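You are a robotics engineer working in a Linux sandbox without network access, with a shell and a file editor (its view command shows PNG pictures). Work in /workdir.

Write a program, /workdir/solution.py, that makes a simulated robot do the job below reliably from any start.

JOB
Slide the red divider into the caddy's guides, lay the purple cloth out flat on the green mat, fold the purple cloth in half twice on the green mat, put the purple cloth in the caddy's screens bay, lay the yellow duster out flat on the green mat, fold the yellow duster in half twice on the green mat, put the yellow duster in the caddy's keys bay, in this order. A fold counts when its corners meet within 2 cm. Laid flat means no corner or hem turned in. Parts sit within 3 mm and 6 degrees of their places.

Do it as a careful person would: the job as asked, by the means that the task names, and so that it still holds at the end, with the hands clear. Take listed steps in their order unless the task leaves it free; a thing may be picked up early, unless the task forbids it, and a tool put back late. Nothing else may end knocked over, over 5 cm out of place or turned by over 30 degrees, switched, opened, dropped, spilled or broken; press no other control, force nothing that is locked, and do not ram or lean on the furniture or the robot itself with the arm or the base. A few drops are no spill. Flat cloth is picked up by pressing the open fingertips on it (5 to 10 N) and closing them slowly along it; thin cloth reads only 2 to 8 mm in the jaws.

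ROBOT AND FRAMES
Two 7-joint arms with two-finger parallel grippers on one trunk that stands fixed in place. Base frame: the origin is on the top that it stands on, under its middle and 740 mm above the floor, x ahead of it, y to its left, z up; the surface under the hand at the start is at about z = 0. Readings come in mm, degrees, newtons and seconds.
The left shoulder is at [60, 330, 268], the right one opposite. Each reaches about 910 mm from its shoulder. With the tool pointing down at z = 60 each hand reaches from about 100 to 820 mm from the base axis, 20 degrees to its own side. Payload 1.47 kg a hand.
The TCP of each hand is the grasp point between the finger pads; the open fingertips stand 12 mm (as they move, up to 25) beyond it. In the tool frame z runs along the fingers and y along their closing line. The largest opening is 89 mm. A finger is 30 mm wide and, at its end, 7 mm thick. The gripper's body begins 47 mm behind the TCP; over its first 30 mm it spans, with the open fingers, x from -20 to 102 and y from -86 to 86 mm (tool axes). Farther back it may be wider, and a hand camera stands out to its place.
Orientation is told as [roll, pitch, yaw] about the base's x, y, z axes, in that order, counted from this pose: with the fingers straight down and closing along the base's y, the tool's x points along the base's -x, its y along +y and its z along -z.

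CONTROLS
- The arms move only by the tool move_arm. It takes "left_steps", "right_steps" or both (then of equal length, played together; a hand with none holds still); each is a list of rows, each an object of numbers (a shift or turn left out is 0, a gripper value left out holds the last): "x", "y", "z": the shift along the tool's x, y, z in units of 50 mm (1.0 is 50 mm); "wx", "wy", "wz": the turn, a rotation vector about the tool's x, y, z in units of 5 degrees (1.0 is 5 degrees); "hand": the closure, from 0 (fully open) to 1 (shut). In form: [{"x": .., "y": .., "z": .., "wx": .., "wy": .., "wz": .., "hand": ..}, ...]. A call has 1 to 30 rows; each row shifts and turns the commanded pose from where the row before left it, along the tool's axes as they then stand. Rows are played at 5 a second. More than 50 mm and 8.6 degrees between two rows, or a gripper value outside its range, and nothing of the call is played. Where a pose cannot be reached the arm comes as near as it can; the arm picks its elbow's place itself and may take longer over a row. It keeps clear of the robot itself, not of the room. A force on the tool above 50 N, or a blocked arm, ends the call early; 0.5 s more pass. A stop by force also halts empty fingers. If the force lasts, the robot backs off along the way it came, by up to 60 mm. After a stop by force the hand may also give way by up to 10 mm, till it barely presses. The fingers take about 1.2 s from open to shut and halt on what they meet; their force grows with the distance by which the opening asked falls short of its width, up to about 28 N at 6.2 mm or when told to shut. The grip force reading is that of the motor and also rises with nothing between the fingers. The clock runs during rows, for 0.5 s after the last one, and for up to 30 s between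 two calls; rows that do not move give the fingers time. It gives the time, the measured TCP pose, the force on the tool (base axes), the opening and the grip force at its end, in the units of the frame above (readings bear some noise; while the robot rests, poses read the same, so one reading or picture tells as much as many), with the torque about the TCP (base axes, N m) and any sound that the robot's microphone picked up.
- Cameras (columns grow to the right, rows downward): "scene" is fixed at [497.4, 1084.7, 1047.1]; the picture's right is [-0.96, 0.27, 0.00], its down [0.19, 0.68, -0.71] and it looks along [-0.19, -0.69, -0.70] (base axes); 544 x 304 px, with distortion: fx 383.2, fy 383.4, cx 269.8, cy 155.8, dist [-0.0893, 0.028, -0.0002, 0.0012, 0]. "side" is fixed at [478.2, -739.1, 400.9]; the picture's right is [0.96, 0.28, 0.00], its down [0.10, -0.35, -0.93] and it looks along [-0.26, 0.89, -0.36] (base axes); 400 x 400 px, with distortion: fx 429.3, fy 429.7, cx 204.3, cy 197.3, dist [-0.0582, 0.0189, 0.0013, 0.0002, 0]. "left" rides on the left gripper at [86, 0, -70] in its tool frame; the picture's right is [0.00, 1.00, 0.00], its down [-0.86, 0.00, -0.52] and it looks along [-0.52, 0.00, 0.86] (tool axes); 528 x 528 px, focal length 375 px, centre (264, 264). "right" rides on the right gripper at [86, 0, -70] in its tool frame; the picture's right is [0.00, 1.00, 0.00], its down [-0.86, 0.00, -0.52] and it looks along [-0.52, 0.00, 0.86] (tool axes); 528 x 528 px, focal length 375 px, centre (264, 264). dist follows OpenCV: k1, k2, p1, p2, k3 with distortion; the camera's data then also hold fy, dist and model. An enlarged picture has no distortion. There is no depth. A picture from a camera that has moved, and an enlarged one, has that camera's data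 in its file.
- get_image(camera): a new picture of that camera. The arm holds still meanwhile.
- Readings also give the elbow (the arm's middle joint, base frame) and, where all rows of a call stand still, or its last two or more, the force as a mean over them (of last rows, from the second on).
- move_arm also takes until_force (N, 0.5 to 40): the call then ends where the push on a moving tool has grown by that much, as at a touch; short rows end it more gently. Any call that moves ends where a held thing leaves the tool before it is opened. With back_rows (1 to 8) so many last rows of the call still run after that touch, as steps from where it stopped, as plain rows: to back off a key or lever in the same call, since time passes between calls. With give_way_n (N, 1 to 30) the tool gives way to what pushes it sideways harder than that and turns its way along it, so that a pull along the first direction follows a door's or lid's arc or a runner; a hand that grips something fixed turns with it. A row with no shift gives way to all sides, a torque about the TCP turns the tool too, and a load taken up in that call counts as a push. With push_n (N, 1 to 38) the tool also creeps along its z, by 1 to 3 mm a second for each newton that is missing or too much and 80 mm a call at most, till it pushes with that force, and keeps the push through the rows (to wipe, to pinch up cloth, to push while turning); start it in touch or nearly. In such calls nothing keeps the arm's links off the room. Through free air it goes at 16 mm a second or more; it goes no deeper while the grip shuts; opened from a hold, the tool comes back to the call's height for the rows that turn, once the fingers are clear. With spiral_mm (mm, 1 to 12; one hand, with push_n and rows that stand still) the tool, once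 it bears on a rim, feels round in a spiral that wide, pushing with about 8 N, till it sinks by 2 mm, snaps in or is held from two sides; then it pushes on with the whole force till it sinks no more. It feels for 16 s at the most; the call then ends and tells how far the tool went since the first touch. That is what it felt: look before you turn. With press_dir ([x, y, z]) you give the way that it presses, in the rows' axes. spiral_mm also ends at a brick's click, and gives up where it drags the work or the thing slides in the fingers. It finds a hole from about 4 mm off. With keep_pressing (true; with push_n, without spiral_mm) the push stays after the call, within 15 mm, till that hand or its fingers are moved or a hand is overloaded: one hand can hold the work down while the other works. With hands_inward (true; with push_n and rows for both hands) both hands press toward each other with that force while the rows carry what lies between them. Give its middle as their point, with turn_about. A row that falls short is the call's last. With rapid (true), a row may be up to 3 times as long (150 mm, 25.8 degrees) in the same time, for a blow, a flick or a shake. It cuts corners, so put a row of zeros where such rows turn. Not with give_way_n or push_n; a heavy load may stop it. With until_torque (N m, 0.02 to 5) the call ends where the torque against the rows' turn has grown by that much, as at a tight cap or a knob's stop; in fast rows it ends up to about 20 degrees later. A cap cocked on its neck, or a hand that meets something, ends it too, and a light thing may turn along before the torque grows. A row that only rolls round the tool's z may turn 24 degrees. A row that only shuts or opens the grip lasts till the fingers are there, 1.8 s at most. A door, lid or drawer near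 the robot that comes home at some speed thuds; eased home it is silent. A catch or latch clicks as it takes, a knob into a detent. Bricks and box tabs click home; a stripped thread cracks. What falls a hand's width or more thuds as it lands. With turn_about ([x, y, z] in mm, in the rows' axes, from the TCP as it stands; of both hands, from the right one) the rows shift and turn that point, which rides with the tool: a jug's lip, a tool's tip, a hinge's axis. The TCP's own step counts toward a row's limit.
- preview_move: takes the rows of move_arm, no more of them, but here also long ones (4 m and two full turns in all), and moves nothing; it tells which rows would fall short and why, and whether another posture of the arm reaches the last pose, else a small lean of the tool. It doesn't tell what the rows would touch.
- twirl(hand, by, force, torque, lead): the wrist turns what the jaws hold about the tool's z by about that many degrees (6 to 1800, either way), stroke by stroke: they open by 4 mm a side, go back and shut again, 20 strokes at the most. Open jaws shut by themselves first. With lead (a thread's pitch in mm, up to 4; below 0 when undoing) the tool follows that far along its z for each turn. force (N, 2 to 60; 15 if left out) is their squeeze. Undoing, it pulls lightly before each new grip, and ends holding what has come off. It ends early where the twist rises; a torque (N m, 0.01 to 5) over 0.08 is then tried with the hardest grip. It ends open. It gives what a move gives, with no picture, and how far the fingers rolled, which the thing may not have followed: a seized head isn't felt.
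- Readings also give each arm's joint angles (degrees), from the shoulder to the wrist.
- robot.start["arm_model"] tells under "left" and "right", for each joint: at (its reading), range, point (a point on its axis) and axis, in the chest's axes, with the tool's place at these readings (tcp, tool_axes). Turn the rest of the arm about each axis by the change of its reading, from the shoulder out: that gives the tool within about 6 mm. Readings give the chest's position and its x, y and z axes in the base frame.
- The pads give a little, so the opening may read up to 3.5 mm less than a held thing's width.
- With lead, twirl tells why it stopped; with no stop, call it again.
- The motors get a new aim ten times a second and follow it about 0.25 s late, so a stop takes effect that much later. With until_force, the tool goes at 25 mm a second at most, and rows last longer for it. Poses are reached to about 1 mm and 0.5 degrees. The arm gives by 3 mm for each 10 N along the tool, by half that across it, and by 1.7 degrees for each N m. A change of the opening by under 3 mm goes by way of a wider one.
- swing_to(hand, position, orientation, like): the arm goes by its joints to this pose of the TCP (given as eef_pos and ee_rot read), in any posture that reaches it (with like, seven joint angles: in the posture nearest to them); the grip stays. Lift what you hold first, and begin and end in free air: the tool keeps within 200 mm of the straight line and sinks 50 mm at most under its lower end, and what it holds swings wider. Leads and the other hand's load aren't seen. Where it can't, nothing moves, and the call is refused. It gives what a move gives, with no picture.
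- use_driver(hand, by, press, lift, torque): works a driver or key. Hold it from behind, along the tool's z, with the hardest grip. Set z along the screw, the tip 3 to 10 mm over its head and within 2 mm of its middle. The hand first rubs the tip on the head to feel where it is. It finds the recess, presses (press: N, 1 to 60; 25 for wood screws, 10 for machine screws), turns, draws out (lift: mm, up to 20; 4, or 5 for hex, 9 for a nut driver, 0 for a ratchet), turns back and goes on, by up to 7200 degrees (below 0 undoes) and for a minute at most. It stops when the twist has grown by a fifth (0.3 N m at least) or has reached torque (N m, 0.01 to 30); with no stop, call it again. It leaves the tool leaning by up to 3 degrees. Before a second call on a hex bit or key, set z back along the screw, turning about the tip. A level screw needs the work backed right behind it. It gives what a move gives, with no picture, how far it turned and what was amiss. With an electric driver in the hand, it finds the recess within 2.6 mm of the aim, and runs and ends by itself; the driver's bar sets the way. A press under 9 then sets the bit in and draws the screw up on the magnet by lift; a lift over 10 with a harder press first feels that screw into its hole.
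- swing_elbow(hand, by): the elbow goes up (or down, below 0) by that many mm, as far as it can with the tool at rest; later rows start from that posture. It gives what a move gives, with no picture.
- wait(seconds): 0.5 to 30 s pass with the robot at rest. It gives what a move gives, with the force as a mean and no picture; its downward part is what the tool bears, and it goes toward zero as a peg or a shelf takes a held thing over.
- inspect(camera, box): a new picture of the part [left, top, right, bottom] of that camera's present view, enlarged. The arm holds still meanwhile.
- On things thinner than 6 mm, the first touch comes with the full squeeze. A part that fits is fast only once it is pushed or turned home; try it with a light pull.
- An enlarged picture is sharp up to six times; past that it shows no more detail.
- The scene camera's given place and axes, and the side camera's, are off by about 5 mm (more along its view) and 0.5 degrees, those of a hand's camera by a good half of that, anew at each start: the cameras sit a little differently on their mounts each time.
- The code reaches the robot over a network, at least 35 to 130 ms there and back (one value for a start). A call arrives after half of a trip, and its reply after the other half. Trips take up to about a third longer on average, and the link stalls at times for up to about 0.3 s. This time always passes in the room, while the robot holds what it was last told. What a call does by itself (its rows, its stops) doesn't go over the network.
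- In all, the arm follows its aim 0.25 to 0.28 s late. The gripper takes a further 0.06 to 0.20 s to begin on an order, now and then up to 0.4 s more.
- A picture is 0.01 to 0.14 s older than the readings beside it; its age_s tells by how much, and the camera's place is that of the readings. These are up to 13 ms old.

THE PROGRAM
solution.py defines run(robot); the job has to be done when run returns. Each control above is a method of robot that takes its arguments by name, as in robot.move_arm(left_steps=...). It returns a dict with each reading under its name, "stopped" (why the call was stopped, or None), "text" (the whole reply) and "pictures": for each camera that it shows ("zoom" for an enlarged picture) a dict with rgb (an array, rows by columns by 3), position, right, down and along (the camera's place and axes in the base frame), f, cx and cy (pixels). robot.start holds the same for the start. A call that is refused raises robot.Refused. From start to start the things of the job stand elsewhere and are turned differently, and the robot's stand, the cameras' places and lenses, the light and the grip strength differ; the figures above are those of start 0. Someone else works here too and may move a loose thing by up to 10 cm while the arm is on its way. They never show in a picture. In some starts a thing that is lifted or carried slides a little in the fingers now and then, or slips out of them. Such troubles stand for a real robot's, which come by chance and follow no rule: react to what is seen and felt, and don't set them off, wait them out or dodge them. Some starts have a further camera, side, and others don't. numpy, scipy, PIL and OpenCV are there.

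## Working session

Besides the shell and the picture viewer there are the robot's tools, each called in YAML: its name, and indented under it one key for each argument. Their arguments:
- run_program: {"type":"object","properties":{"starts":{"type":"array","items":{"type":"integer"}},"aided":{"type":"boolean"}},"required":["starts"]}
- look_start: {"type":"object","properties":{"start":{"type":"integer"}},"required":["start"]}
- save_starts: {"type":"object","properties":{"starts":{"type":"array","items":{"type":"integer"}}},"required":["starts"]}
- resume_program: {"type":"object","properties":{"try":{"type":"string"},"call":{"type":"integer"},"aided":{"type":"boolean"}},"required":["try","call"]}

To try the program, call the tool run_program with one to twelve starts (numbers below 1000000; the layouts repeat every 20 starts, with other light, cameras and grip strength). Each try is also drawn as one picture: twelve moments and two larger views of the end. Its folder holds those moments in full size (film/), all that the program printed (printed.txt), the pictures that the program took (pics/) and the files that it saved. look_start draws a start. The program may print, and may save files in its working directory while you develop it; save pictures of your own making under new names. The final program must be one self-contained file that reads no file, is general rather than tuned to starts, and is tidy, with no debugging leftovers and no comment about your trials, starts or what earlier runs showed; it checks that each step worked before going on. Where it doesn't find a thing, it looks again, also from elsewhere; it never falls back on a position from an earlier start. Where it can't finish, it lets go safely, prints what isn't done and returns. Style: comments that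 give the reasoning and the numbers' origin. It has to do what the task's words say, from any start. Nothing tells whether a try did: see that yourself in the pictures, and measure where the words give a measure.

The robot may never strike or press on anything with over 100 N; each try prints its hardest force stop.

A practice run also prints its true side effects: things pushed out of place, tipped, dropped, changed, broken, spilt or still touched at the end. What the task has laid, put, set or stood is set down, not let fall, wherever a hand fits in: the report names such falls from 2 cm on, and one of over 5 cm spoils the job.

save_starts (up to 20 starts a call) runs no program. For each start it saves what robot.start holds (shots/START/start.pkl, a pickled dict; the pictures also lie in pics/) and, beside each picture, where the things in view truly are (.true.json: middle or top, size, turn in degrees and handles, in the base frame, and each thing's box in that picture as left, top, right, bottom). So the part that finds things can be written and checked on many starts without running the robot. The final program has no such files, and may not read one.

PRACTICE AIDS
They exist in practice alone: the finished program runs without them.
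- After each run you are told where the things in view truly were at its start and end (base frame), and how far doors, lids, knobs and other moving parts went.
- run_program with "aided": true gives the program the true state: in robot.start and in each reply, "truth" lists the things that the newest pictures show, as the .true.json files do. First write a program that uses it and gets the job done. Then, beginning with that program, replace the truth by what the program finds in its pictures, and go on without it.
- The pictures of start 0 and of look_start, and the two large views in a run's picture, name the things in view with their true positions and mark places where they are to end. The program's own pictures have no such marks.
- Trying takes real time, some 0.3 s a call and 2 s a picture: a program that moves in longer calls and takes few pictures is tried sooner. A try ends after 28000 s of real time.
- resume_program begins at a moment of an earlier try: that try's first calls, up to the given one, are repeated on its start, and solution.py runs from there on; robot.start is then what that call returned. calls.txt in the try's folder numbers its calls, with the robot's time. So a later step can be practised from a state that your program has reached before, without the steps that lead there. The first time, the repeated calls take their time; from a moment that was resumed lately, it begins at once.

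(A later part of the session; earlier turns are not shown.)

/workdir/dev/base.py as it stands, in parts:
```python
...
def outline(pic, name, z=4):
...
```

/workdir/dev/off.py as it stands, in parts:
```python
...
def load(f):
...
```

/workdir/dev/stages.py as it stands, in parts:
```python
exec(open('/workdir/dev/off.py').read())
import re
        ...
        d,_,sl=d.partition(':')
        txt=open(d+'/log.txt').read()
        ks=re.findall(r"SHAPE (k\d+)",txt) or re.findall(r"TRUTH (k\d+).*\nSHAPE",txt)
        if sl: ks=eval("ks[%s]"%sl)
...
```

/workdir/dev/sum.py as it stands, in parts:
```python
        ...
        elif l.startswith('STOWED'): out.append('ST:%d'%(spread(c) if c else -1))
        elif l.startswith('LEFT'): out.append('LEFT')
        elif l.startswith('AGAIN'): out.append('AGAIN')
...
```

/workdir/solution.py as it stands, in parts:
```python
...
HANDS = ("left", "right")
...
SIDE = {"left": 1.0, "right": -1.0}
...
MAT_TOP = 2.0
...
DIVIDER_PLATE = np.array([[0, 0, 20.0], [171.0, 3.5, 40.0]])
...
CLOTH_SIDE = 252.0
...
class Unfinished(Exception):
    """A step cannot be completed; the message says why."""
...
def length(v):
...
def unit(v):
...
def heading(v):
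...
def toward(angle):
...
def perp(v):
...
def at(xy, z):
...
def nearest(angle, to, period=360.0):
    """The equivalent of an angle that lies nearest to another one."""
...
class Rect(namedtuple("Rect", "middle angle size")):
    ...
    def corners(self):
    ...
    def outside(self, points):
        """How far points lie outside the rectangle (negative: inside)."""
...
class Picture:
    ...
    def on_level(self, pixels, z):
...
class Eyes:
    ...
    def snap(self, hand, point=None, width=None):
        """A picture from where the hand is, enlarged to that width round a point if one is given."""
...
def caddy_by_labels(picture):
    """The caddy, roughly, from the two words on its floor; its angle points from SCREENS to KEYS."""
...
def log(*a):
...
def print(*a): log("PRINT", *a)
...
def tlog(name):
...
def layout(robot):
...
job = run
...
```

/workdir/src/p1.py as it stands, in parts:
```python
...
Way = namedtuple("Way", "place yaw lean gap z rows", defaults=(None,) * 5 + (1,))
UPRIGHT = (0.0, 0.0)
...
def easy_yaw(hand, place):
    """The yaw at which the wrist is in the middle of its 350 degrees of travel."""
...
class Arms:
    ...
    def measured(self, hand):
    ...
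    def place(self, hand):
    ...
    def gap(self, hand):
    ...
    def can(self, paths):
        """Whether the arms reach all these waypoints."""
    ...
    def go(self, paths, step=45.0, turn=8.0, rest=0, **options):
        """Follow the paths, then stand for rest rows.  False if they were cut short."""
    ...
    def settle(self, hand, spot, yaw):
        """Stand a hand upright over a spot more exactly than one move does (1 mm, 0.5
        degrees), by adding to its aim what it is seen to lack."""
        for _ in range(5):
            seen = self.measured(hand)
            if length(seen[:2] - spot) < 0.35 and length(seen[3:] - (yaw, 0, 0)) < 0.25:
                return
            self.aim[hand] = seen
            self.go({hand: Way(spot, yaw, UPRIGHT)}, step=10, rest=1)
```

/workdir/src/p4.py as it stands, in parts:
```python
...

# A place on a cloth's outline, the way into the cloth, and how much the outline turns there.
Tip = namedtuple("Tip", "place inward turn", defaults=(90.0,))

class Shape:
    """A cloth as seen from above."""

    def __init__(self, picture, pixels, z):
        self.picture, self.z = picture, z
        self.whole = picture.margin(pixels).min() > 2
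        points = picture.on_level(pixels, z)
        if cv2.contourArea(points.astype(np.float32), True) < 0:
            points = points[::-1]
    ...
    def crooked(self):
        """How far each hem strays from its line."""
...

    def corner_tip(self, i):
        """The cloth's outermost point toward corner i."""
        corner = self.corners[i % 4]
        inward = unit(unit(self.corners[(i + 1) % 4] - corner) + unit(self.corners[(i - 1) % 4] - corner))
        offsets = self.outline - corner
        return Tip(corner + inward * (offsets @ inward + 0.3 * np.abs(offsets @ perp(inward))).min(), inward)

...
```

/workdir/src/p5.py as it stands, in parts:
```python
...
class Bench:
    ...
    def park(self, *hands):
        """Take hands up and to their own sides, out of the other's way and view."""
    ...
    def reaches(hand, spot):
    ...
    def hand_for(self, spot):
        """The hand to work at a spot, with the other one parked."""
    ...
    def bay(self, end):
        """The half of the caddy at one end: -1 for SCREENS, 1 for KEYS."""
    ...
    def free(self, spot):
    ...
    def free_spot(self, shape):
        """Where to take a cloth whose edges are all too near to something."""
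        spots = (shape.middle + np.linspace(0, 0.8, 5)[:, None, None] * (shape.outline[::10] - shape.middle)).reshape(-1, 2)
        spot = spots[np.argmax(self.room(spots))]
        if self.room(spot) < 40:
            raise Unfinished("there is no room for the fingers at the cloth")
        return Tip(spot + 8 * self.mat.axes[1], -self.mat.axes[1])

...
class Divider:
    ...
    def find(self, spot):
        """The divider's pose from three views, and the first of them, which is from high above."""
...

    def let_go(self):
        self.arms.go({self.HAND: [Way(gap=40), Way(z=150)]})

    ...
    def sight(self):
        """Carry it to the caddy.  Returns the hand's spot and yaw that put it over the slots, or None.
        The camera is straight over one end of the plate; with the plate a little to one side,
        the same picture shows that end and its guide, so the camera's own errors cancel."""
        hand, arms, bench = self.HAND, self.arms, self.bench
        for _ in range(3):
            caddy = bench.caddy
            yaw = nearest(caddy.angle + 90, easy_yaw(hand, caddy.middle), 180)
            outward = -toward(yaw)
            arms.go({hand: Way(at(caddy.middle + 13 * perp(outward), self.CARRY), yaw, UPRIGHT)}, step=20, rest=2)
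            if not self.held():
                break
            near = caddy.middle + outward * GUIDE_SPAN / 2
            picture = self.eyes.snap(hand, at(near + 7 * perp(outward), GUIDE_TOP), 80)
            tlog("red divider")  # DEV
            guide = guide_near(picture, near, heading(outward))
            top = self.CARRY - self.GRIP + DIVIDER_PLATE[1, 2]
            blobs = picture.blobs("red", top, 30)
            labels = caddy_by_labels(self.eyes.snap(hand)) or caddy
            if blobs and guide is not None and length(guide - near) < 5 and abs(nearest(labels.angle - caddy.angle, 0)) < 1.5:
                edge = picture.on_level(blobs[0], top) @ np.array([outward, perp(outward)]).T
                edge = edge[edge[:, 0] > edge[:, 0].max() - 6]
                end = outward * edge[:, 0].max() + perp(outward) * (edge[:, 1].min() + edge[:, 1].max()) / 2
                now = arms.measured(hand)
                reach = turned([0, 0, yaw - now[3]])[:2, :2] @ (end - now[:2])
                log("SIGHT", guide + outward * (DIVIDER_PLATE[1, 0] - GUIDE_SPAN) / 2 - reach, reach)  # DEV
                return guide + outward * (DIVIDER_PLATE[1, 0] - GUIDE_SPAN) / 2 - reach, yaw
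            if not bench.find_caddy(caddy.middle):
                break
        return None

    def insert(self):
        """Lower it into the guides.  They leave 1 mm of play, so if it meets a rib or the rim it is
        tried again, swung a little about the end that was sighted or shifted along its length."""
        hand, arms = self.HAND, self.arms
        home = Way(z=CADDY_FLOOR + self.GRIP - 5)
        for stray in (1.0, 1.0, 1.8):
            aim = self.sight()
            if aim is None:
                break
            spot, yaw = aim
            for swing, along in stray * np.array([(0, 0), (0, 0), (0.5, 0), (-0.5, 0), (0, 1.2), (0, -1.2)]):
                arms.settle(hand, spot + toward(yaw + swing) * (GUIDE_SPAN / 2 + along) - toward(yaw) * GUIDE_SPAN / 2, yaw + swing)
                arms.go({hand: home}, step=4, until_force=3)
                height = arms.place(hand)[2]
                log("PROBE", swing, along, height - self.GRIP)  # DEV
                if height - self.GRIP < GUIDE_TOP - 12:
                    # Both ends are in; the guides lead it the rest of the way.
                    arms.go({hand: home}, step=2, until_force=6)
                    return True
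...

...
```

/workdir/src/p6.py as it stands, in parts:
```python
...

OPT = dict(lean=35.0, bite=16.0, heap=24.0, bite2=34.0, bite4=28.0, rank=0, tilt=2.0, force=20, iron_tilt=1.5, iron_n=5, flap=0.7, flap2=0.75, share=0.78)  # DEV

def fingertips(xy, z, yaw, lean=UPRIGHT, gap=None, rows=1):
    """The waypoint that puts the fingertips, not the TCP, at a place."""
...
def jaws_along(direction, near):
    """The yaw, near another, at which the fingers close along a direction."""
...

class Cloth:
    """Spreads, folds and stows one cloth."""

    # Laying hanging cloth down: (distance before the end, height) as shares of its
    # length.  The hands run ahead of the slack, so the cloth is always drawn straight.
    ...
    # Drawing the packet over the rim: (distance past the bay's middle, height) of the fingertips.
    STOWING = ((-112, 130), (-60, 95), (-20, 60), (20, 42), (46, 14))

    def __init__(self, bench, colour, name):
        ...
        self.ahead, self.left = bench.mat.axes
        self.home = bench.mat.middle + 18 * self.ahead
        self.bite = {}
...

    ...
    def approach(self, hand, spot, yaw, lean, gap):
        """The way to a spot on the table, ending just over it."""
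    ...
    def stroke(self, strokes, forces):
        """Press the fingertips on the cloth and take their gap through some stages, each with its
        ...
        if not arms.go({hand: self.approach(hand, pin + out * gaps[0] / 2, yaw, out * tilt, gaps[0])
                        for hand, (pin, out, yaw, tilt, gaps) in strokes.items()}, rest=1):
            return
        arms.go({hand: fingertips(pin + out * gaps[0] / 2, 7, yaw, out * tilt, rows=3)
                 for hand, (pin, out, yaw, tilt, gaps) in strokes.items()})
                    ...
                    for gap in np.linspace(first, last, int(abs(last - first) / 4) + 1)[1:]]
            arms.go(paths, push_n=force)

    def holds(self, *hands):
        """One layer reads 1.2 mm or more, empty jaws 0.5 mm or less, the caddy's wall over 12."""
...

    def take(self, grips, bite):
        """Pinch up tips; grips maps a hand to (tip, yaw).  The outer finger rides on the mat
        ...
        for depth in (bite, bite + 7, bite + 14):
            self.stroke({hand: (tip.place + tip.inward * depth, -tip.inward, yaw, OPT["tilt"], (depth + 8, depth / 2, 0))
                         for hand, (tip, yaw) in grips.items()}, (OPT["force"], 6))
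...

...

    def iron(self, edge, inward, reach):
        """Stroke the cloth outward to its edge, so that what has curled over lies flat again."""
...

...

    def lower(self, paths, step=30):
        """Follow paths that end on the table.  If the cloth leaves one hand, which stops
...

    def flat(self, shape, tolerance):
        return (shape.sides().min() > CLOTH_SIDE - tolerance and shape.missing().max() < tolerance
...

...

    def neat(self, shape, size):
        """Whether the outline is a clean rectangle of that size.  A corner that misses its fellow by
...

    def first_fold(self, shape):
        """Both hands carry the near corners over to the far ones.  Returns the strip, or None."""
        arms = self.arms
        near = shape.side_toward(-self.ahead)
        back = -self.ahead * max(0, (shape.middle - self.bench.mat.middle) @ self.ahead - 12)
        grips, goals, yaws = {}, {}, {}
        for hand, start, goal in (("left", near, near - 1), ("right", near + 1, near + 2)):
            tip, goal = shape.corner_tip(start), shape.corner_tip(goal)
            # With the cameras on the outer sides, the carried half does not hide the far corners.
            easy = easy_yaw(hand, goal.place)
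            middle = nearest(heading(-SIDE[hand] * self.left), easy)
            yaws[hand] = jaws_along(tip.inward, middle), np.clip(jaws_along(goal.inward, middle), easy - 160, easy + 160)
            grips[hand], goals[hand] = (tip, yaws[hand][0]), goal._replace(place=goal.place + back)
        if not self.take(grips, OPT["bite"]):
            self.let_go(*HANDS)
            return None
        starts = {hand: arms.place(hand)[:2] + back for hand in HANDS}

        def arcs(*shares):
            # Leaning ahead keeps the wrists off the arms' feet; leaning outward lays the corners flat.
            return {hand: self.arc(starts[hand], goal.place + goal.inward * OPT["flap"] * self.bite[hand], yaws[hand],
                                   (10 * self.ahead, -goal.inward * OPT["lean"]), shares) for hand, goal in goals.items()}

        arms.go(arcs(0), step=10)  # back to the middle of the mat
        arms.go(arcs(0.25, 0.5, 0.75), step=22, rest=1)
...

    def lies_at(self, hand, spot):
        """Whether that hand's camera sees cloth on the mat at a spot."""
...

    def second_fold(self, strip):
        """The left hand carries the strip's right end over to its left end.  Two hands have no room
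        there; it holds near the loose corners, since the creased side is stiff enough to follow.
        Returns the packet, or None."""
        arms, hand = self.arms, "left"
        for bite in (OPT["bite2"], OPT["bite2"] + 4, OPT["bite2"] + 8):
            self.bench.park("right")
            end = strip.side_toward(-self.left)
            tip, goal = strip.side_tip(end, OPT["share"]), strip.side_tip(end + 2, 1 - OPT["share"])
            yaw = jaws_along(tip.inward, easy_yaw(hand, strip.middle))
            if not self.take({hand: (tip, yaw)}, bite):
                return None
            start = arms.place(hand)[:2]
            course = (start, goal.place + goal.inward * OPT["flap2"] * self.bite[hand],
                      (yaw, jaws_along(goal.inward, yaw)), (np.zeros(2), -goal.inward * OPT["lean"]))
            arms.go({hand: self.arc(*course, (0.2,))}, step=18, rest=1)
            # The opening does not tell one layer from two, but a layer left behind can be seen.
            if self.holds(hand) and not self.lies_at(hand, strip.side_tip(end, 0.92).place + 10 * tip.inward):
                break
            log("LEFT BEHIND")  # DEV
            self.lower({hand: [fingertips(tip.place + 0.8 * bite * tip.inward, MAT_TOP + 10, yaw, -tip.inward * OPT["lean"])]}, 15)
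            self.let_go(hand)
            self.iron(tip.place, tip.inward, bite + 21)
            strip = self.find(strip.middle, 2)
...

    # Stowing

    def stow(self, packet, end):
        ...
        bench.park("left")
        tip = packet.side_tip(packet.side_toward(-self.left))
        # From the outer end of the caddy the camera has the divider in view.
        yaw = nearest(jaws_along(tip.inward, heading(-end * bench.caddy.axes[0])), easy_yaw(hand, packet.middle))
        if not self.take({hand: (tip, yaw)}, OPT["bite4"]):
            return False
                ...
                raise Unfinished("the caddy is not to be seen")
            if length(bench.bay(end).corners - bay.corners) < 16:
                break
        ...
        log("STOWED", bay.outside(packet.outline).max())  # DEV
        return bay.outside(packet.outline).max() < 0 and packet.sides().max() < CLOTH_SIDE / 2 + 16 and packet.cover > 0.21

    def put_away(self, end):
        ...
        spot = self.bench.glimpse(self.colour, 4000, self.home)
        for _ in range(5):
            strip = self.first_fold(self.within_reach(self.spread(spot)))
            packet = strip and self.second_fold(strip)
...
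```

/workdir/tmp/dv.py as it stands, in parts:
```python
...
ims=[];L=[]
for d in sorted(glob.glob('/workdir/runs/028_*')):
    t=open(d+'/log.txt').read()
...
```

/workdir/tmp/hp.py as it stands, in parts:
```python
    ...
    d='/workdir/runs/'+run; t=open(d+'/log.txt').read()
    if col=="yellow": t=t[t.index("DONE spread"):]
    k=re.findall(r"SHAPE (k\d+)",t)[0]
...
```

View /workdir/tmp/m.png

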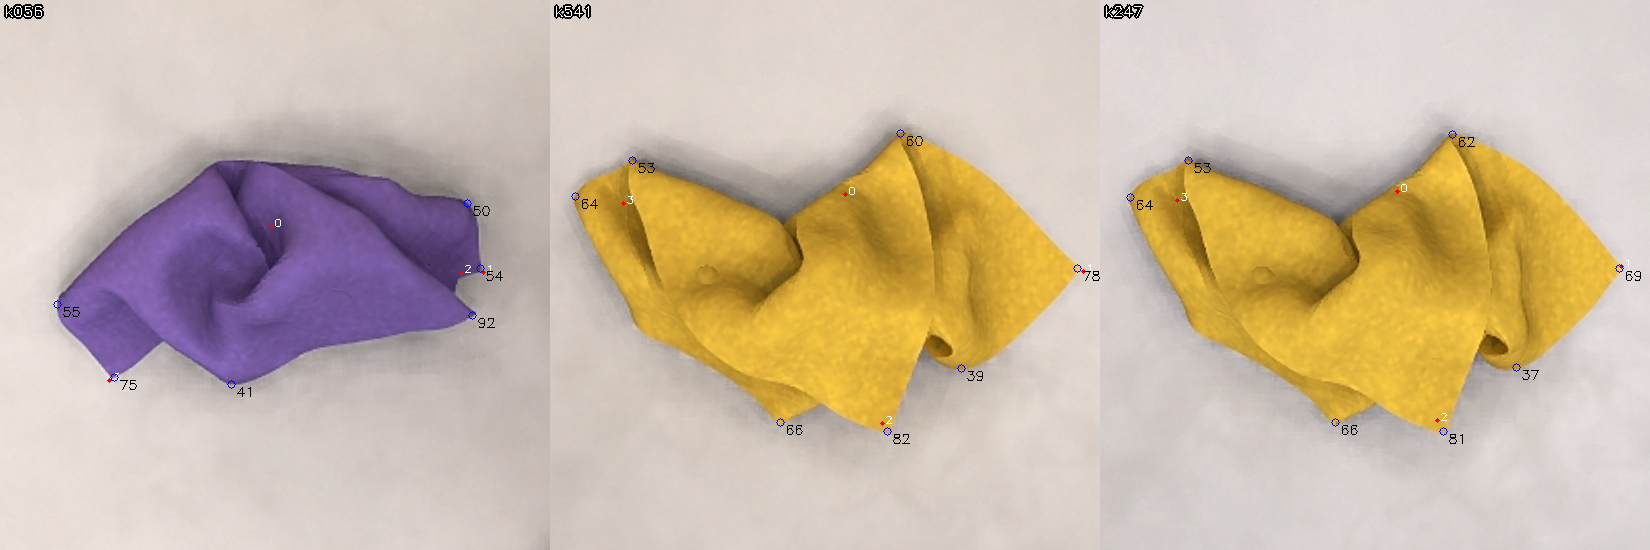

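```bash
cd /workdir && cp -r src old/src3 && python3 - <<'E'
import re
def sub(f,a,b):
    s=open(f).read(); assert s.count(a)==1,(f,a,s.count(a)); open(f,'w').write(s.replace(a,b))
def between(f,a,b,new):
    s=open(f).read(); i=s.index(a); j=s.index(b,i) if b else len(s); open(f,'w').write(s[:i]+new+s[j:])
# divider
between('src/p5.py','            top = self.CARRY','                now = arms.measured(hand)','''            levels = self.CARRY - self.GRIP + np.array([0, DIVIDER_PLATE[1, 2]])
            blobs = picture.blobs("red", levels[1], 30)
            labels = caddy_by_labels(self.eyes.snap(hand)) or caddy
            if blobs and guide is not None and length(guide - near) < 5 and abs(nearest(labels.angle - caddy.angle, 0)) < 1.5:
                # The outline is partly the upper edge's and partly the lower one's, so the plate
                # is what it covers on both levels.  Blur makes it 0.4 mm too long.
                edges = [picture.on_level(blobs[0], z) @ np.array([outward, perp(outward)]).T for z in levels]
                edges = [edge[edge[:, 0] > edge[:, 0].max() - 6] for edge in edges]
                low, high = np.max([e.min(0) for e in edges], 0), np.min([e.max(0) for e in edges], 0)
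                end = outward * (high[0] - 0.4) + perp(outward) * (low[1] + high[1]) / 2
''')
sub('src/p5.py','[(0, 0), (0, 0), (0.5, 0), (-0.5, 0), (0, 1.2), (0, -1.2)]','[(0, 0), (0, -1.1), (0, 1.1), (0.5, 0), (-0.5, 0)]')
sub('src/p1.py','for _ in range(5):\n            seen','for _ in range(3):\n            seen')
sub('src/p1.py','< 0.35 and length(seen[3:] - (yaw, 0, 0)) < 0.25','< 0.45 and length(seen[3:] - (yaw, 0, 0)) < 0.3')
# shape
between('src/p4.py','# A place on a cloth','class Shape','''# A place on a cloth's outline and the way into the cloth from there.
Edge = namedtuple("Edge", "place inward")


''')
between('src/p4.py','    def corner_tip',None,'''    def side_edge(self, i, share=0.5):
        """The point at that share of side i."""
        a, b = self.corners[i % 4], self.corners[(i + 1) % 4]
        return Edge(a + (b - a) * share, unit(perp(b - a)))

    def side_toward(self, direction):
        return int(np.argmax((self.corners + np.roll(self.corners, -1, 0)) @ direction))

    def point(self, index):
        return self.outline[np.mod(index, len(self.outline))]

    def index(self, place):
        return int(np.argmin(np.linalg.norm(self.outline - place, axis=1)))

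    def turns(self, reach):
        """By how much the outline turns at each point, taken over that reach to either side."""
        a, b = self.outline - np.roll(self.outline, reach, 0), np.roll(self.outline, -reach, 0) - self.outline
        return np.degrees(np.arctan2(a[:, 0] * b[:, 1] - a[:, 1] * b[:, 0], (a * b).sum(1)))

    def tips(self):
        """The indices at which the outline turns by over 35 degrees."""
        turns = (self.turns(8) + self.turns(20)) / 2
        return np.flatnonzero((turns == maximum_filter1d(turns, 31, mode="wrap")) & (turns > 35))

    def cornerlike(self, tip):
        """The cloth's own corners stand far out and are square at any reach (78 degrees, with blur)."""
        return length(self.point(tip) - self.middle) - sum(abs(self.turns(reach)[tip] - 78) for reach in (8, 16, 24))

    def hem(self, tip, way, inset):
        """The edge at that inset from a tip, going anticlockwise (way 1) or clockwise (-1)."""
        edge = self.point(tip + way * (inset + np.arange(-15, 16)))
        inward = way * unit(perp(edge[-1] - edge[0]))
        return Edge(edge[15] + inward * ((edge - edge[15]) @ inward).min(), inward)

    def depth(self, place):
        """How far inside the outline a place is."""
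        return cv2.pointPolygonTest(self.outline.astype(np.float32), tuple(map(float, place)), True)

''')
sub('src/p5.py','Tip(spot + 8 *','Edge(spot + 14 *')
f='src/p6.py'
between(f,'OPT = dict','\n','OPT = dict(lean=35.0, bite=36.0, heap=36.0, bite2=36.0, bite4=36.0, rank=0, tilt=2.0, force=10, iron_tilt=1.5, iron_n=5, flap=0.78, flap2=0.75, share=0.55, arc=(0.37, 0.24, 0), arc2=(0.46, 0.34, 0), wide=0, tries=8, again=1, peek=1)  # DEV')
sub(f,'class Cloth:','''def clearance(grips):
    """The room between the two hands; grips maps each to (spot, yaw).  Seen from above, a hand
    lies within 55 mm of its axis, its two knuckles and a point toward its camera."""
    cores = [spot + np.array([[0, 0], [0, 31], [0, -31], [-72, 0]]) @ [toward(yaw), toward(yaw + 90)]
             for spot, yaw in grips.values()]
    return cKDTree(cores[0]).query(cores[1])[0].min() - 2 * 55


def within_travel(hand, spot, yaw):
    return np.clip(yaw, easy_yaw(hand, spot) - 166, easy_yaw(hand, spot) + 166)


class Cloth:''')
sub(f,'    # Laying hanging cloth down','    INSET = 24  # from a corner to the middle of a finger, which is 30 mm wide\n    # Laying hanging cloth down')
sub(f,'bench.mat.middle + 18 * self.ahead','bench.mat.middle + 24 * self.ahead - 16 * self.left')
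sub(f,'''in strokes.items()}, rest=1):
            return
''','''in strokes.items()}, rest=1):
            return False
''')
sub(f,'''            arms.go(paths, push_n=force)
''','''            arms.go(paths, push_n=force)
        return True
''')
between(f,'    def take(','    def let_go','''    def take(self, grips, bite, force):
        """Pinch up hems; grips maps a hand to (edge, yaw).  The outer finger rides on the
        mat and pushes the edge, with all its layers, into a loop between the pads."""
        arms = self.arms
        for depth in (bite, bite + 7):
            if not self.stroke({hand: (edge.place + edge.inward * depth, -edge.inward, yaw, OPT["tilt"], (depth + 8, depth / 2, 0))
                                for hand, (edge, yaw) in grips.items()}, (force, 6)):
                break
            arms.go({hand: Way(arms.place(hand) + at(5 * edge.inward, 12), gap=0) for hand, (edge, _) in grips.items()}, step=7, rest=1)
            self.bite.update(dict.fromkeys(grips, depth))
            log("TAKE", depth, {h: arms.gap(h) for h in grips})  # DEV
            grips = {hand: grip for hand, grip in grips.items() if not self.holds(hand)}
            if not grips:
                return True
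            self.let_go(*grips)
        return False

''')
between(f,'    def iron(','    def lower(','''    def iron(self, hems):
        """Stroke the cloth outward over where it was held, so that what has curled over lies
        flat again; hems maps a hand to where the edge is to be."""
        log("IRON")  # DEV
        reach = {hand: self.bite[hand] + 21 for hand in hems}
        self.stroke({hand: (edge.place + edge.inward * reach[hand], -edge.inward, jaws_along(edge.inward, self.held_yaw[hand]),
                            -OPT["iron_tilt"], (4, reach[hand])) for hand, edge in hems.items()}, [OPT["iron_n"]])
        self.arms.go({hand: Way(z=100) for hand in hems})

    def peek(self, note, layers=1):  # DEV
        self.held_yaw = {h: self.arms.yaw(h) for h in HANDS}  # DEV
        if OPT["peek"]: self.find(self.home + (layers > 1) * 50 * self.ahead + (layers > 2) * 50 * self.left, layers); log(note)  # DEV

    # Spreading

    def hem_by(self, shape, tip, way):
        for inset in range(self.INSET, 50 if OPT["wide"] else 25, 4):
            hem = shape.hem(tip, way, inset)
            if shape.depth(hem.place + OPT["bite"] * hem.inward) > 5:
                break
        return hem

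    def drag_out(self, shape, skip):
        """Lift the cloth by one tip till it hangs free, and draw it across the mat.
        What trails last is then one of its own corners."""
        arms = self.arms
        hand = self.bench.hand_for(shape.middle)
        holds = []
        for tip in sorted(shape.tips(), key=shape.cornerlike, reverse=True):
            side = max((1, -1), key=lambda side: length(shape.point(tip + 42 * side) - shape.point(tip)))
            hem = shape.hem(tip, side, self.INSET)
            if self.bench.free(hem.place) and self.bench.reaches(hand, hem.place):
                holds.append((hem, side))
        hem, side = holds[skip % len(holds)] if holds else (self.bench.free_spot(shape), 0)
        # A slant across the mat suits the wrists' travel at the next grip.  The tip goes first.
        way = toward(heading(-SIDE[hand] * self.left) + 20)
        turn = nearest(heading(-way) - heading(hem.inward) + 45 * side, 0)
        yaw = within_travel(hand, hem.place, jaws_along(hem.inward, easy_yaw(hand, hem.place) - turn / 3))
        log("DRAG", hem, side, yaw, turn)  # DEV
        done = self.take({hand: (hem, yaw)}, OPT["heap"], OPT["force"])
        end = self.home + 105 * way
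        yaw = within_travel(hand, self.home, yaw + turn)
        if done:
            arms.go({hand: [Way(z=100), Way(at(shape.middle, 330)), Way(at(end - 380 * way, 420), yaw, UPRIGHT)]}, step=40)
            done = self.holds(hand)
        if done:
            arms.go({hand: [fingertips(end - 340 * e * way, MAT_TOP + 8 + 310 * z, within_travel(hand, end, yaw)) for e, z in self.LAYING]}, step=35)
            done = self.holds(hand)
        self.let_go(hand)
        return done

    def plan_pair(self, shape, a, b):
        """Grips of both hands on the edge between two tips, with the angle by which the line between them
        is off the mat's far side and whether that edge faces ahead (1) or back (-1); None if there are none."""
        plans = []
        for first, last in ((a, b), (b, a)):
            ends = self.hem_by(shape, first, 1), self.hem_by(shape, last, -1)
            if (last - first) % len(shape.outline) > 0.58 * len(shape.outline) or not all(self.bench.free(e.place) for e in ends):
                continue
            for facing, *flips in itertools.product((1, -1), (0, 180), (0, 180)):
                hems = dict(zip(HANDS, ends[::-facing]))
                spots = {hand: hem.place + OPT["bite"] * hem.inward for hand, hem in hems.items()}
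                swing = nearest(heading(spots["left"] - spots["right"]) - heading(self.left), 0)
                cost, grips = abs(swing - 10) - 30 * facing, {}
                for (hand, hem), flip in zip(hems.items(), flips):
                    wanted = nearest(heading(hem.inward) + 90 + flip, easy_yaw(hand, spots[hand]) + swing / 2)
                    yaw = within_travel(hand, spots[hand], wanted)
                    square = jaws_along(self.ahead, yaw - swing)
                    # Best with the cameras turned away from each other; the wrists must reach both yaws.
                    cost += 20 * SIDE[hand] * toward(square) @ self.left + (wanted - yaw) ** 2
                    cost += (square - within_travel(hand, self.home + 100 * SIDE[hand] * self.left, square)) ** 2
                    grips[hand] = hem, yaw
                room = min(clearance({hand: (spots[hand], yaw) for hand, (_, yaw) in grips.items()}),
                           clearance({hand: (spots[hand], jaws_along(self.ahead, yaw - swing) + swing) for hand, (_, yaw) in grips.items()}) - 8)
                if -70 < swing < 100 and cost < 300 and room > 10:
                    plans.append((cost, grips, swing, facing))
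        for cost, grips, swing, facing in sorted(plans, key=lambda plan: plan[0])[:4]:
            if self.arms.can({hand: self.approach(hand, hem.place + 14 * hem.inward, yaw, UPRIGHT, 44)
                              for hand, (hem, yaw) in grips.items()}):
                log("PLAN", cost, {h: (g[0].place.round().tolist(), round(heading(g[0].inward)), round(g[1])) for h, g in grips.items()}, swing, facing)  # DEV
                return grips, swing, facing
        return None

    def stretch_and_lay(self, grips, swing, facing):
        """Lift the cloth with both hands, pull it taut and lay it on the mat.  How far apart the hands
        come tells whether they hold a "side" or a "diagonal"; None if they do not both hold it."""
        arms = self.arms
        if not self.take(grips, OPT["bite"], OPT["force"]):
            self.let_go(*HANDS)
            return None
        places = [arms.place(hand)[:2] for hand in HANDS]
        middle, slack = np.mean(places, 0), length(places[0] - places[1]) - 8
        over = self.home
        yaws = {hand: within_travel(hand, over + 100 * SIDE[hand] * self.left - 80 * self.ahead, yaw - swing) for hand, (_, yaw) in grips.items()}
        arms.go({hand: [Way(at(middle + (over - middle) * f + SIDE[hand] * slack / 2 * toward(heading(self.left) + swing * (1 - f)),
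                               100 + 220 * min(1, 1.5 * f)), yaw + (yaws[hand] - yaw) * f, UPRIGHT)
                        for f in np.linspace(0, 1, 5)] for hand, (_, yaw) in grips.items()}, step=40, rest=1)
        if self.holds(*HANDS):
            arms.go({hand: Way(over + SIDE[hand] * 160 * self.left) for hand in HANDS}, step=3, until_force=2)
        span = length(arms.place("left") - arms.place("right")) - 5
        log("SPAN", span, arms.gap("left"), arms.gap("right"))  # DEV
        by_side = span < CLOTH_SIDE - 2 * self.INSET + 28
        if by_side:
            way, drop = facing * self.ahead, CLOTH_SIDE - OPT["bite"] + 8
            end = self.home + (CLOTH_SIDE / 2 - OPT["bite"]) * way
            yaws = {hand: jaws_along(way, yaw) for hand, yaw in yaws.items()}
        else:
            way, drop, span = self.ahead, 0.73 * CLOTH_SIDE, min(span, 280)  # keeps the ends on the mat
            end = self.home + 100 * way + 32 * self.left
        lean = self.ahead * OPT["lean"] * (by_side and facing > 0)
        ends = {hand: end + SIDE[hand] * span / 2 * self.left for hand in HANDS}
        self.lower({hand: [fingertips(ends[hand] - drop * e * way, MAT_TOP + 9 + drop * z, yaws[hand], f * lean + (1 - f) * 12 * self.ahead)
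                           for e, z in self.LAYING for f in [max(0, 1 - e / 0.92)]] for hand in HANDS})
        both = self.holds(*HANDS)
        self.let_go(*HANDS)
        if both and by_side:
            self.peek("LAID")  # DEV
            self.iron({hand: Edge(ends[hand] + self.bite[hand] * way, -way) for hand in HANDS})
        return both and ("side" if by_side else "diagonal") or None

''')
between(f,'    def flat(','    def neat(','''    def near_hems(self, shape):
        """The shares of the near side at which the hands can take it; the left hand's is None if it is too near."""
        near, share = shape.side_toward(-self.ahead), self.INSET / CLOTH_SIDE
        reached = (s for s in share * np.array([1, 1.4, 1.8, 2.2])
                   if self.bench.reaches("left", shape.side_edge(near, s).place + 10 * self.ahead))
        return {"left": next(reached, None), "right": 1 - share}

    def flat(self, shape, tolerance):
        return (shape.sides().min() > CLOTH_SIDE - tolerance and shape.missing().max() < tolerance
                and shape.crooked().max() < 0.8 * tolerance and self.bench.mat.outside(shape.outline).max() < -1)

    def pairs(self, shape, laid):
        """Pairs of tips to lift the cloth by, those first that are likeliest to be the ends of a side."""
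        tips = shape.tips()
        if shape.cover > 0.72:
            missing = shape.missing()
            sides = [shape.side_toward(way) for way in (-self.facing * self.ahead, self.facing * self.ahead)]
            sides.sort(key=lambda i: max(16, missing[i], missing[(i + 1) % 4]))
            first = [(shape.index(shape.corners[i]), shape.index(shape.corners[(i + 1) % 4])) for i in sides]
        elif laid in ("diagonal", "side"):
            back = -self.ahead * (self.facing if laid == "side" else 1)
            ways = [(back + self.left, back - self.left)] * (laid == "side") + [(back, -self.left), (back, self.left)]
            first = [[max(tips, key=lambda tip: shape.point(tip) @ way) for way in pair] for pair in ways]
        else:
            first = []
        others = sorted(itertools.combinations(tips, 2), key=lambda pair: -length(np.subtract(*shape.point(pair))))
        return [pair for pair in first + others[:3] if length(np.subtract(*shape.point(pair))) > 170]

    def spread(self, spot):
        laid, drags, self.facing = "heap", OPT["rank"], -1
        for attempt in range(OPT["tries"]):
            shape = self.find(spot)
            spot = self.home
            if self.flat(shape, 9 + 0.6 * max(0, attempt - 6)) and self.near_hems(shape)["left"]:
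                log("FLAT")  # DEV
                return shape
            plans = (self.plan_pair(shape, *pair) for pair in self.pairs(shape, laid) if laid != "heap")
            plan = next(filter(None, plans), None)
            if plan:
                laid, self.facing = self.stretch_and_lay(*plan), plan[2]
            else:
                laid = "drawn out" if self.drag_out(shape, drags) else "heap"
                drags += laid == "heap"
                spot = shape.middle if laid == "heap" else self.home + 30 * self.left
        raise Unfinished(f"the {self.name} does not lie flat")

    # Folding

    def arc(self, start, end, yaws, leans, shares, heights):
        """Waypoints of a fold.  The arc stays inside the half circle round the crease, so that
        the half that is carried hangs slack and does not pull at the half that lies."""
        return [fingertips(start + (end - start) * f, MAT_TOP + 8 + 3 * f + length(end - start) * np.interp(abs(f - 0.5), (0, 0.25, 0.5), heights),
                           np.interp(f, (0, 1), yaws), leans[f > 0.5] * abs(2 * f - 1)) for f in shares]

''')
between(f,'    def first_fold','    def lies_at','''    def first_fold(self, shape):
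        """Both hands carry the near hem over to the far one.  Returns the strip, or None."""
        arms = self.arms
        near = shape.side_toward(-self.ahead)
        grips, goals = {}, {}
        for hand, share in self.near_hems(shape).items():
            hem, goals[hand] = shape.side_edge(near, share), shape.side_edge(near + 2, 1 - share)
            grips[hand] = hem, jaws_along(hem.inward, nearest(heading(-SIDE[hand] * self.left), easy_yaw(hand, shape.middle)))
        if not self.take(grips, OPT["bite"], OPT["force"]):
            self.let_go(*HANDS)
            return None
        self.lower({hand: self.arc(arms.place(hand)[:2], goal.place + goal.inward * OPT["flap"] * self.bite[hand],
                                   (arms.yaw(hand), jaws_along(goal.inward, arms.yaw(hand))),
                                   (np.zeros(2), -goal.inward * OPT["lean"]), (0.25, 0.5, 0.75, 1), OPT["arc"]) for hand, goal in goals.items()}, 18)
        both = self.holds(*HANDS)
        self.let_go(*HANDS)
        if both:
            self.peek("PEEK1", 2)  # DEV
            self.iron(goals)
        strip = self.find(shape.middle + CLOTH_SIDE / 4 * self.ahead, 2)
        log("FOLD1")  # DEV
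        return strip if self.neat(strip, (CLOTH_SIDE / 2, CLOTH_SIDE)) or OPT["again"] == 1 and strip.cover < 0.56 else None

''')
between(f,'    def second_fold','    # Stowing','''    def second_fold(self, strip):
        """The left hand carries the strip's right end over to its left end.  Two hands have no room
        there; it holds near the middle, and the cloth is stiff enough for the corners to follow.
        Returns the packet, or None."""
        arms, hand = self.arms, "left"
        self.bench.park("right")
        end = strip.side_toward(-self.left)
        hem, goal = strip.side_edge(end, OPT["share"]), strip.side_edge(end + 2, 1 - OPT["share"])
        yaw = jaws_along(hem.inward, easy_yaw(hand, strip.middle))
        if not self.take({hand: (hem, yaw)}, OPT["bite2"], 20):
            return None
        self.lower({hand: self.arc(arms.place(hand)[:2], goal.place + goal.inward * OPT["flap2"] * self.bite[hand],
                                   (yaw, jaws_along(goal.inward, yaw)), (np.zeros(2), -goal.inward * OPT["lean"]), (0.25, 0.5, 0.75, 1), OPT["arc2"])}, 18)
        held = self.holds(hand)
        self.let_go(hand)
        if held:
            self.peek("PEEK2", 4)  # DEV
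            self.iron({hand: goal})
        packet = self.find(strip.middle + CLOTH_SIDE / 4 * self.left, 4)
        log("FOLD2")  # DEV
        return packet if self.neat(packet, (CLOTH_SIDE / 2, CLOTH_SIDE / 2)) or OPT["again"] == 1 and packet.cover < 0.33 else None

''')
s=open(f).read(); i=s.index('    # Stowing')
s=s[:i]+s[i:].replace('tip = packet.side_tip','edge = packet.side_edge').replace('tip.inward','edge.inward').replace('(tip, yaw)}, OPT["bite4"])','(edge, yaw)}, OPT["bite4"], 20)').replace('range(5):','range(OPT["again"]):').replace('''            if length(bench.bay(end).corners''','''            tlog(self.colour); log("HANG")  # DEV
            if length(bench.bay(end).corners''').replace('''        return bay.outside(packet.outline).max() < 0 and''','''        return OPT["again"] == 1 or bay.outside(packet.outline).max() < 0 and''')
s=s.replace('(20, 42), (46, 14))','(14, 42), (38, 14))')
open(f,'w').write(s)
sub('dev/sum.py',"        elif l.startswith('LEFT')","""        elif l.startswith('PEEK1'): out.append('(%d)'%(pairs(c) if c else -1))
        elif l.startswith('PEEK2') or l.startswith('HANG'): out.append('(%d)'%(spread(c) if c else -1))
        elif l.startswith('OPT'): out.append(l[4:])
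        elif l.startswith('LEFT')""")
E
cat > dev/ed.py <<'E'
def sub(f,a,b):
    s=open(f).read(); assert s.count(a)==1,(f,a,s.count(a)); open(f,'w').write(s.replace(a,b))
def between(f,a,b,new):
    s=open(f).read(); i=s.index(a); j=s.index(b,i) if b else len(s); open(f,'w').write(s[:i]+new+s[j:])
E
cat > dev/d5.py <<'E'
def dev_run(robot):
    n = layout(robot)
    o = dict(heap=(36., 28.)[n % 2], wide=n // 2 % 2, share=(0.5, 0.6, 0.68)[n % 3])
    OPT.update(o); log("OPT", *o.values())
    job(robot)
E
cat > tmp/hp2.py <<'E'
import sys; sys.path.insert(0,'/workdir/dev')
from stages import *
for d in sorted(glob.glob('/workdir/runs/028_*')):
  for col in ("purple","yellow"):
    t=open(d+'/log.txt').read()
    if col=="yellow":
        if "DONE spread" not in t: continue
        t=t[t.index("DONE spread"):]
    k=re.findall(r"SHAPE (k\d+)",t)[0]
    p=load(d+'/'+k+'.pkl'); s=Shape(p,p.blobs(col,4.5,4000)[0],4.5)
    print(d[-2:],col,[(s.point(t).round().tolist(),round(s.cornerlike(t)),max((1, -1), key=lambda side: length(s.point(t + 42 * side) - s.point(t)))) for t in sorted(s.tips(),key=s.cornerlike,reverse=True)[:3]])
E
python3 tmp/hp2.py; dev/build.sh d5; python3 -m pyflakes solution.py 2>/dev/null | head
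```

```text
20 purple [([195.0, 579.0], 74, -1), ([222.0, 418.0], 56, -1), ([228.0, 605.0], 42, -1)]
21 purple [([195.0, 578.0], 74, -1), ([222.0, 416.0], 58, -1), ([227.0, 603.0], 43, -1)]
22 purple [([195.0, 578.0], 75, -1), ([223.0, 416.0], 58, -1), ([227.0, 603.0], 39, -1)]
23 purple [([195.0, 580.0], 76, -1), ([221.0, 417.0], 59, -1), ([228.0, 605.0], 43, -1)]
24 purple [([195.0, 578.0], 73, -1), ([223.0, 415.0], 53, -1), ([227.0, 604.0], 42, -1)]
24 yellow [([463.0, 378.0], 106, 1), ([496.0, 606.0], 84, 1), ([389.0, 464.0], 59, 1)]
25 purple [([194.0, 578.0], 76, -1), ([221.0, 415.0], 54, -1), ([227.0, 604.0], 44, -1)]
25 yellow [([462.0, 383.0], 89, 1), ([495.0, 605.0], 84, 1), ([388.0, 463.0], 61, -1)]
26 purple [([195.0, 578.0], 74, -1), ([223.0, 416.0], 56, -1), ([227.0, 604.0], 43, -1)]
27 purple [([195.0, 580.0], 75, -1), ([221.0, 418.0], 58, -1), ([227.0, 606.0], 45, -1)]
28 purple [([195.0, 579.0], 75, -1), ([222.0, 417.0], 60, -1), ([227.0, 605.0], 45, -1)]
29 purple [([195.0, 579.0], 75, -1), ([221.0, 418.0], 60, -1), ([227.0, 605.0], 46, -1)]
30 purple [([195.0, 579.0], 75, -1), ([222.0, 417.0], 58, -1), ([228.0, 604.0], 38, -1)]
31 purple [([196.0, 580.0], 76, -1), ([221.0, 417.0], 57, -1), ([228.0, 605.0], 43, -1)]
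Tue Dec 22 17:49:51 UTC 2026
```

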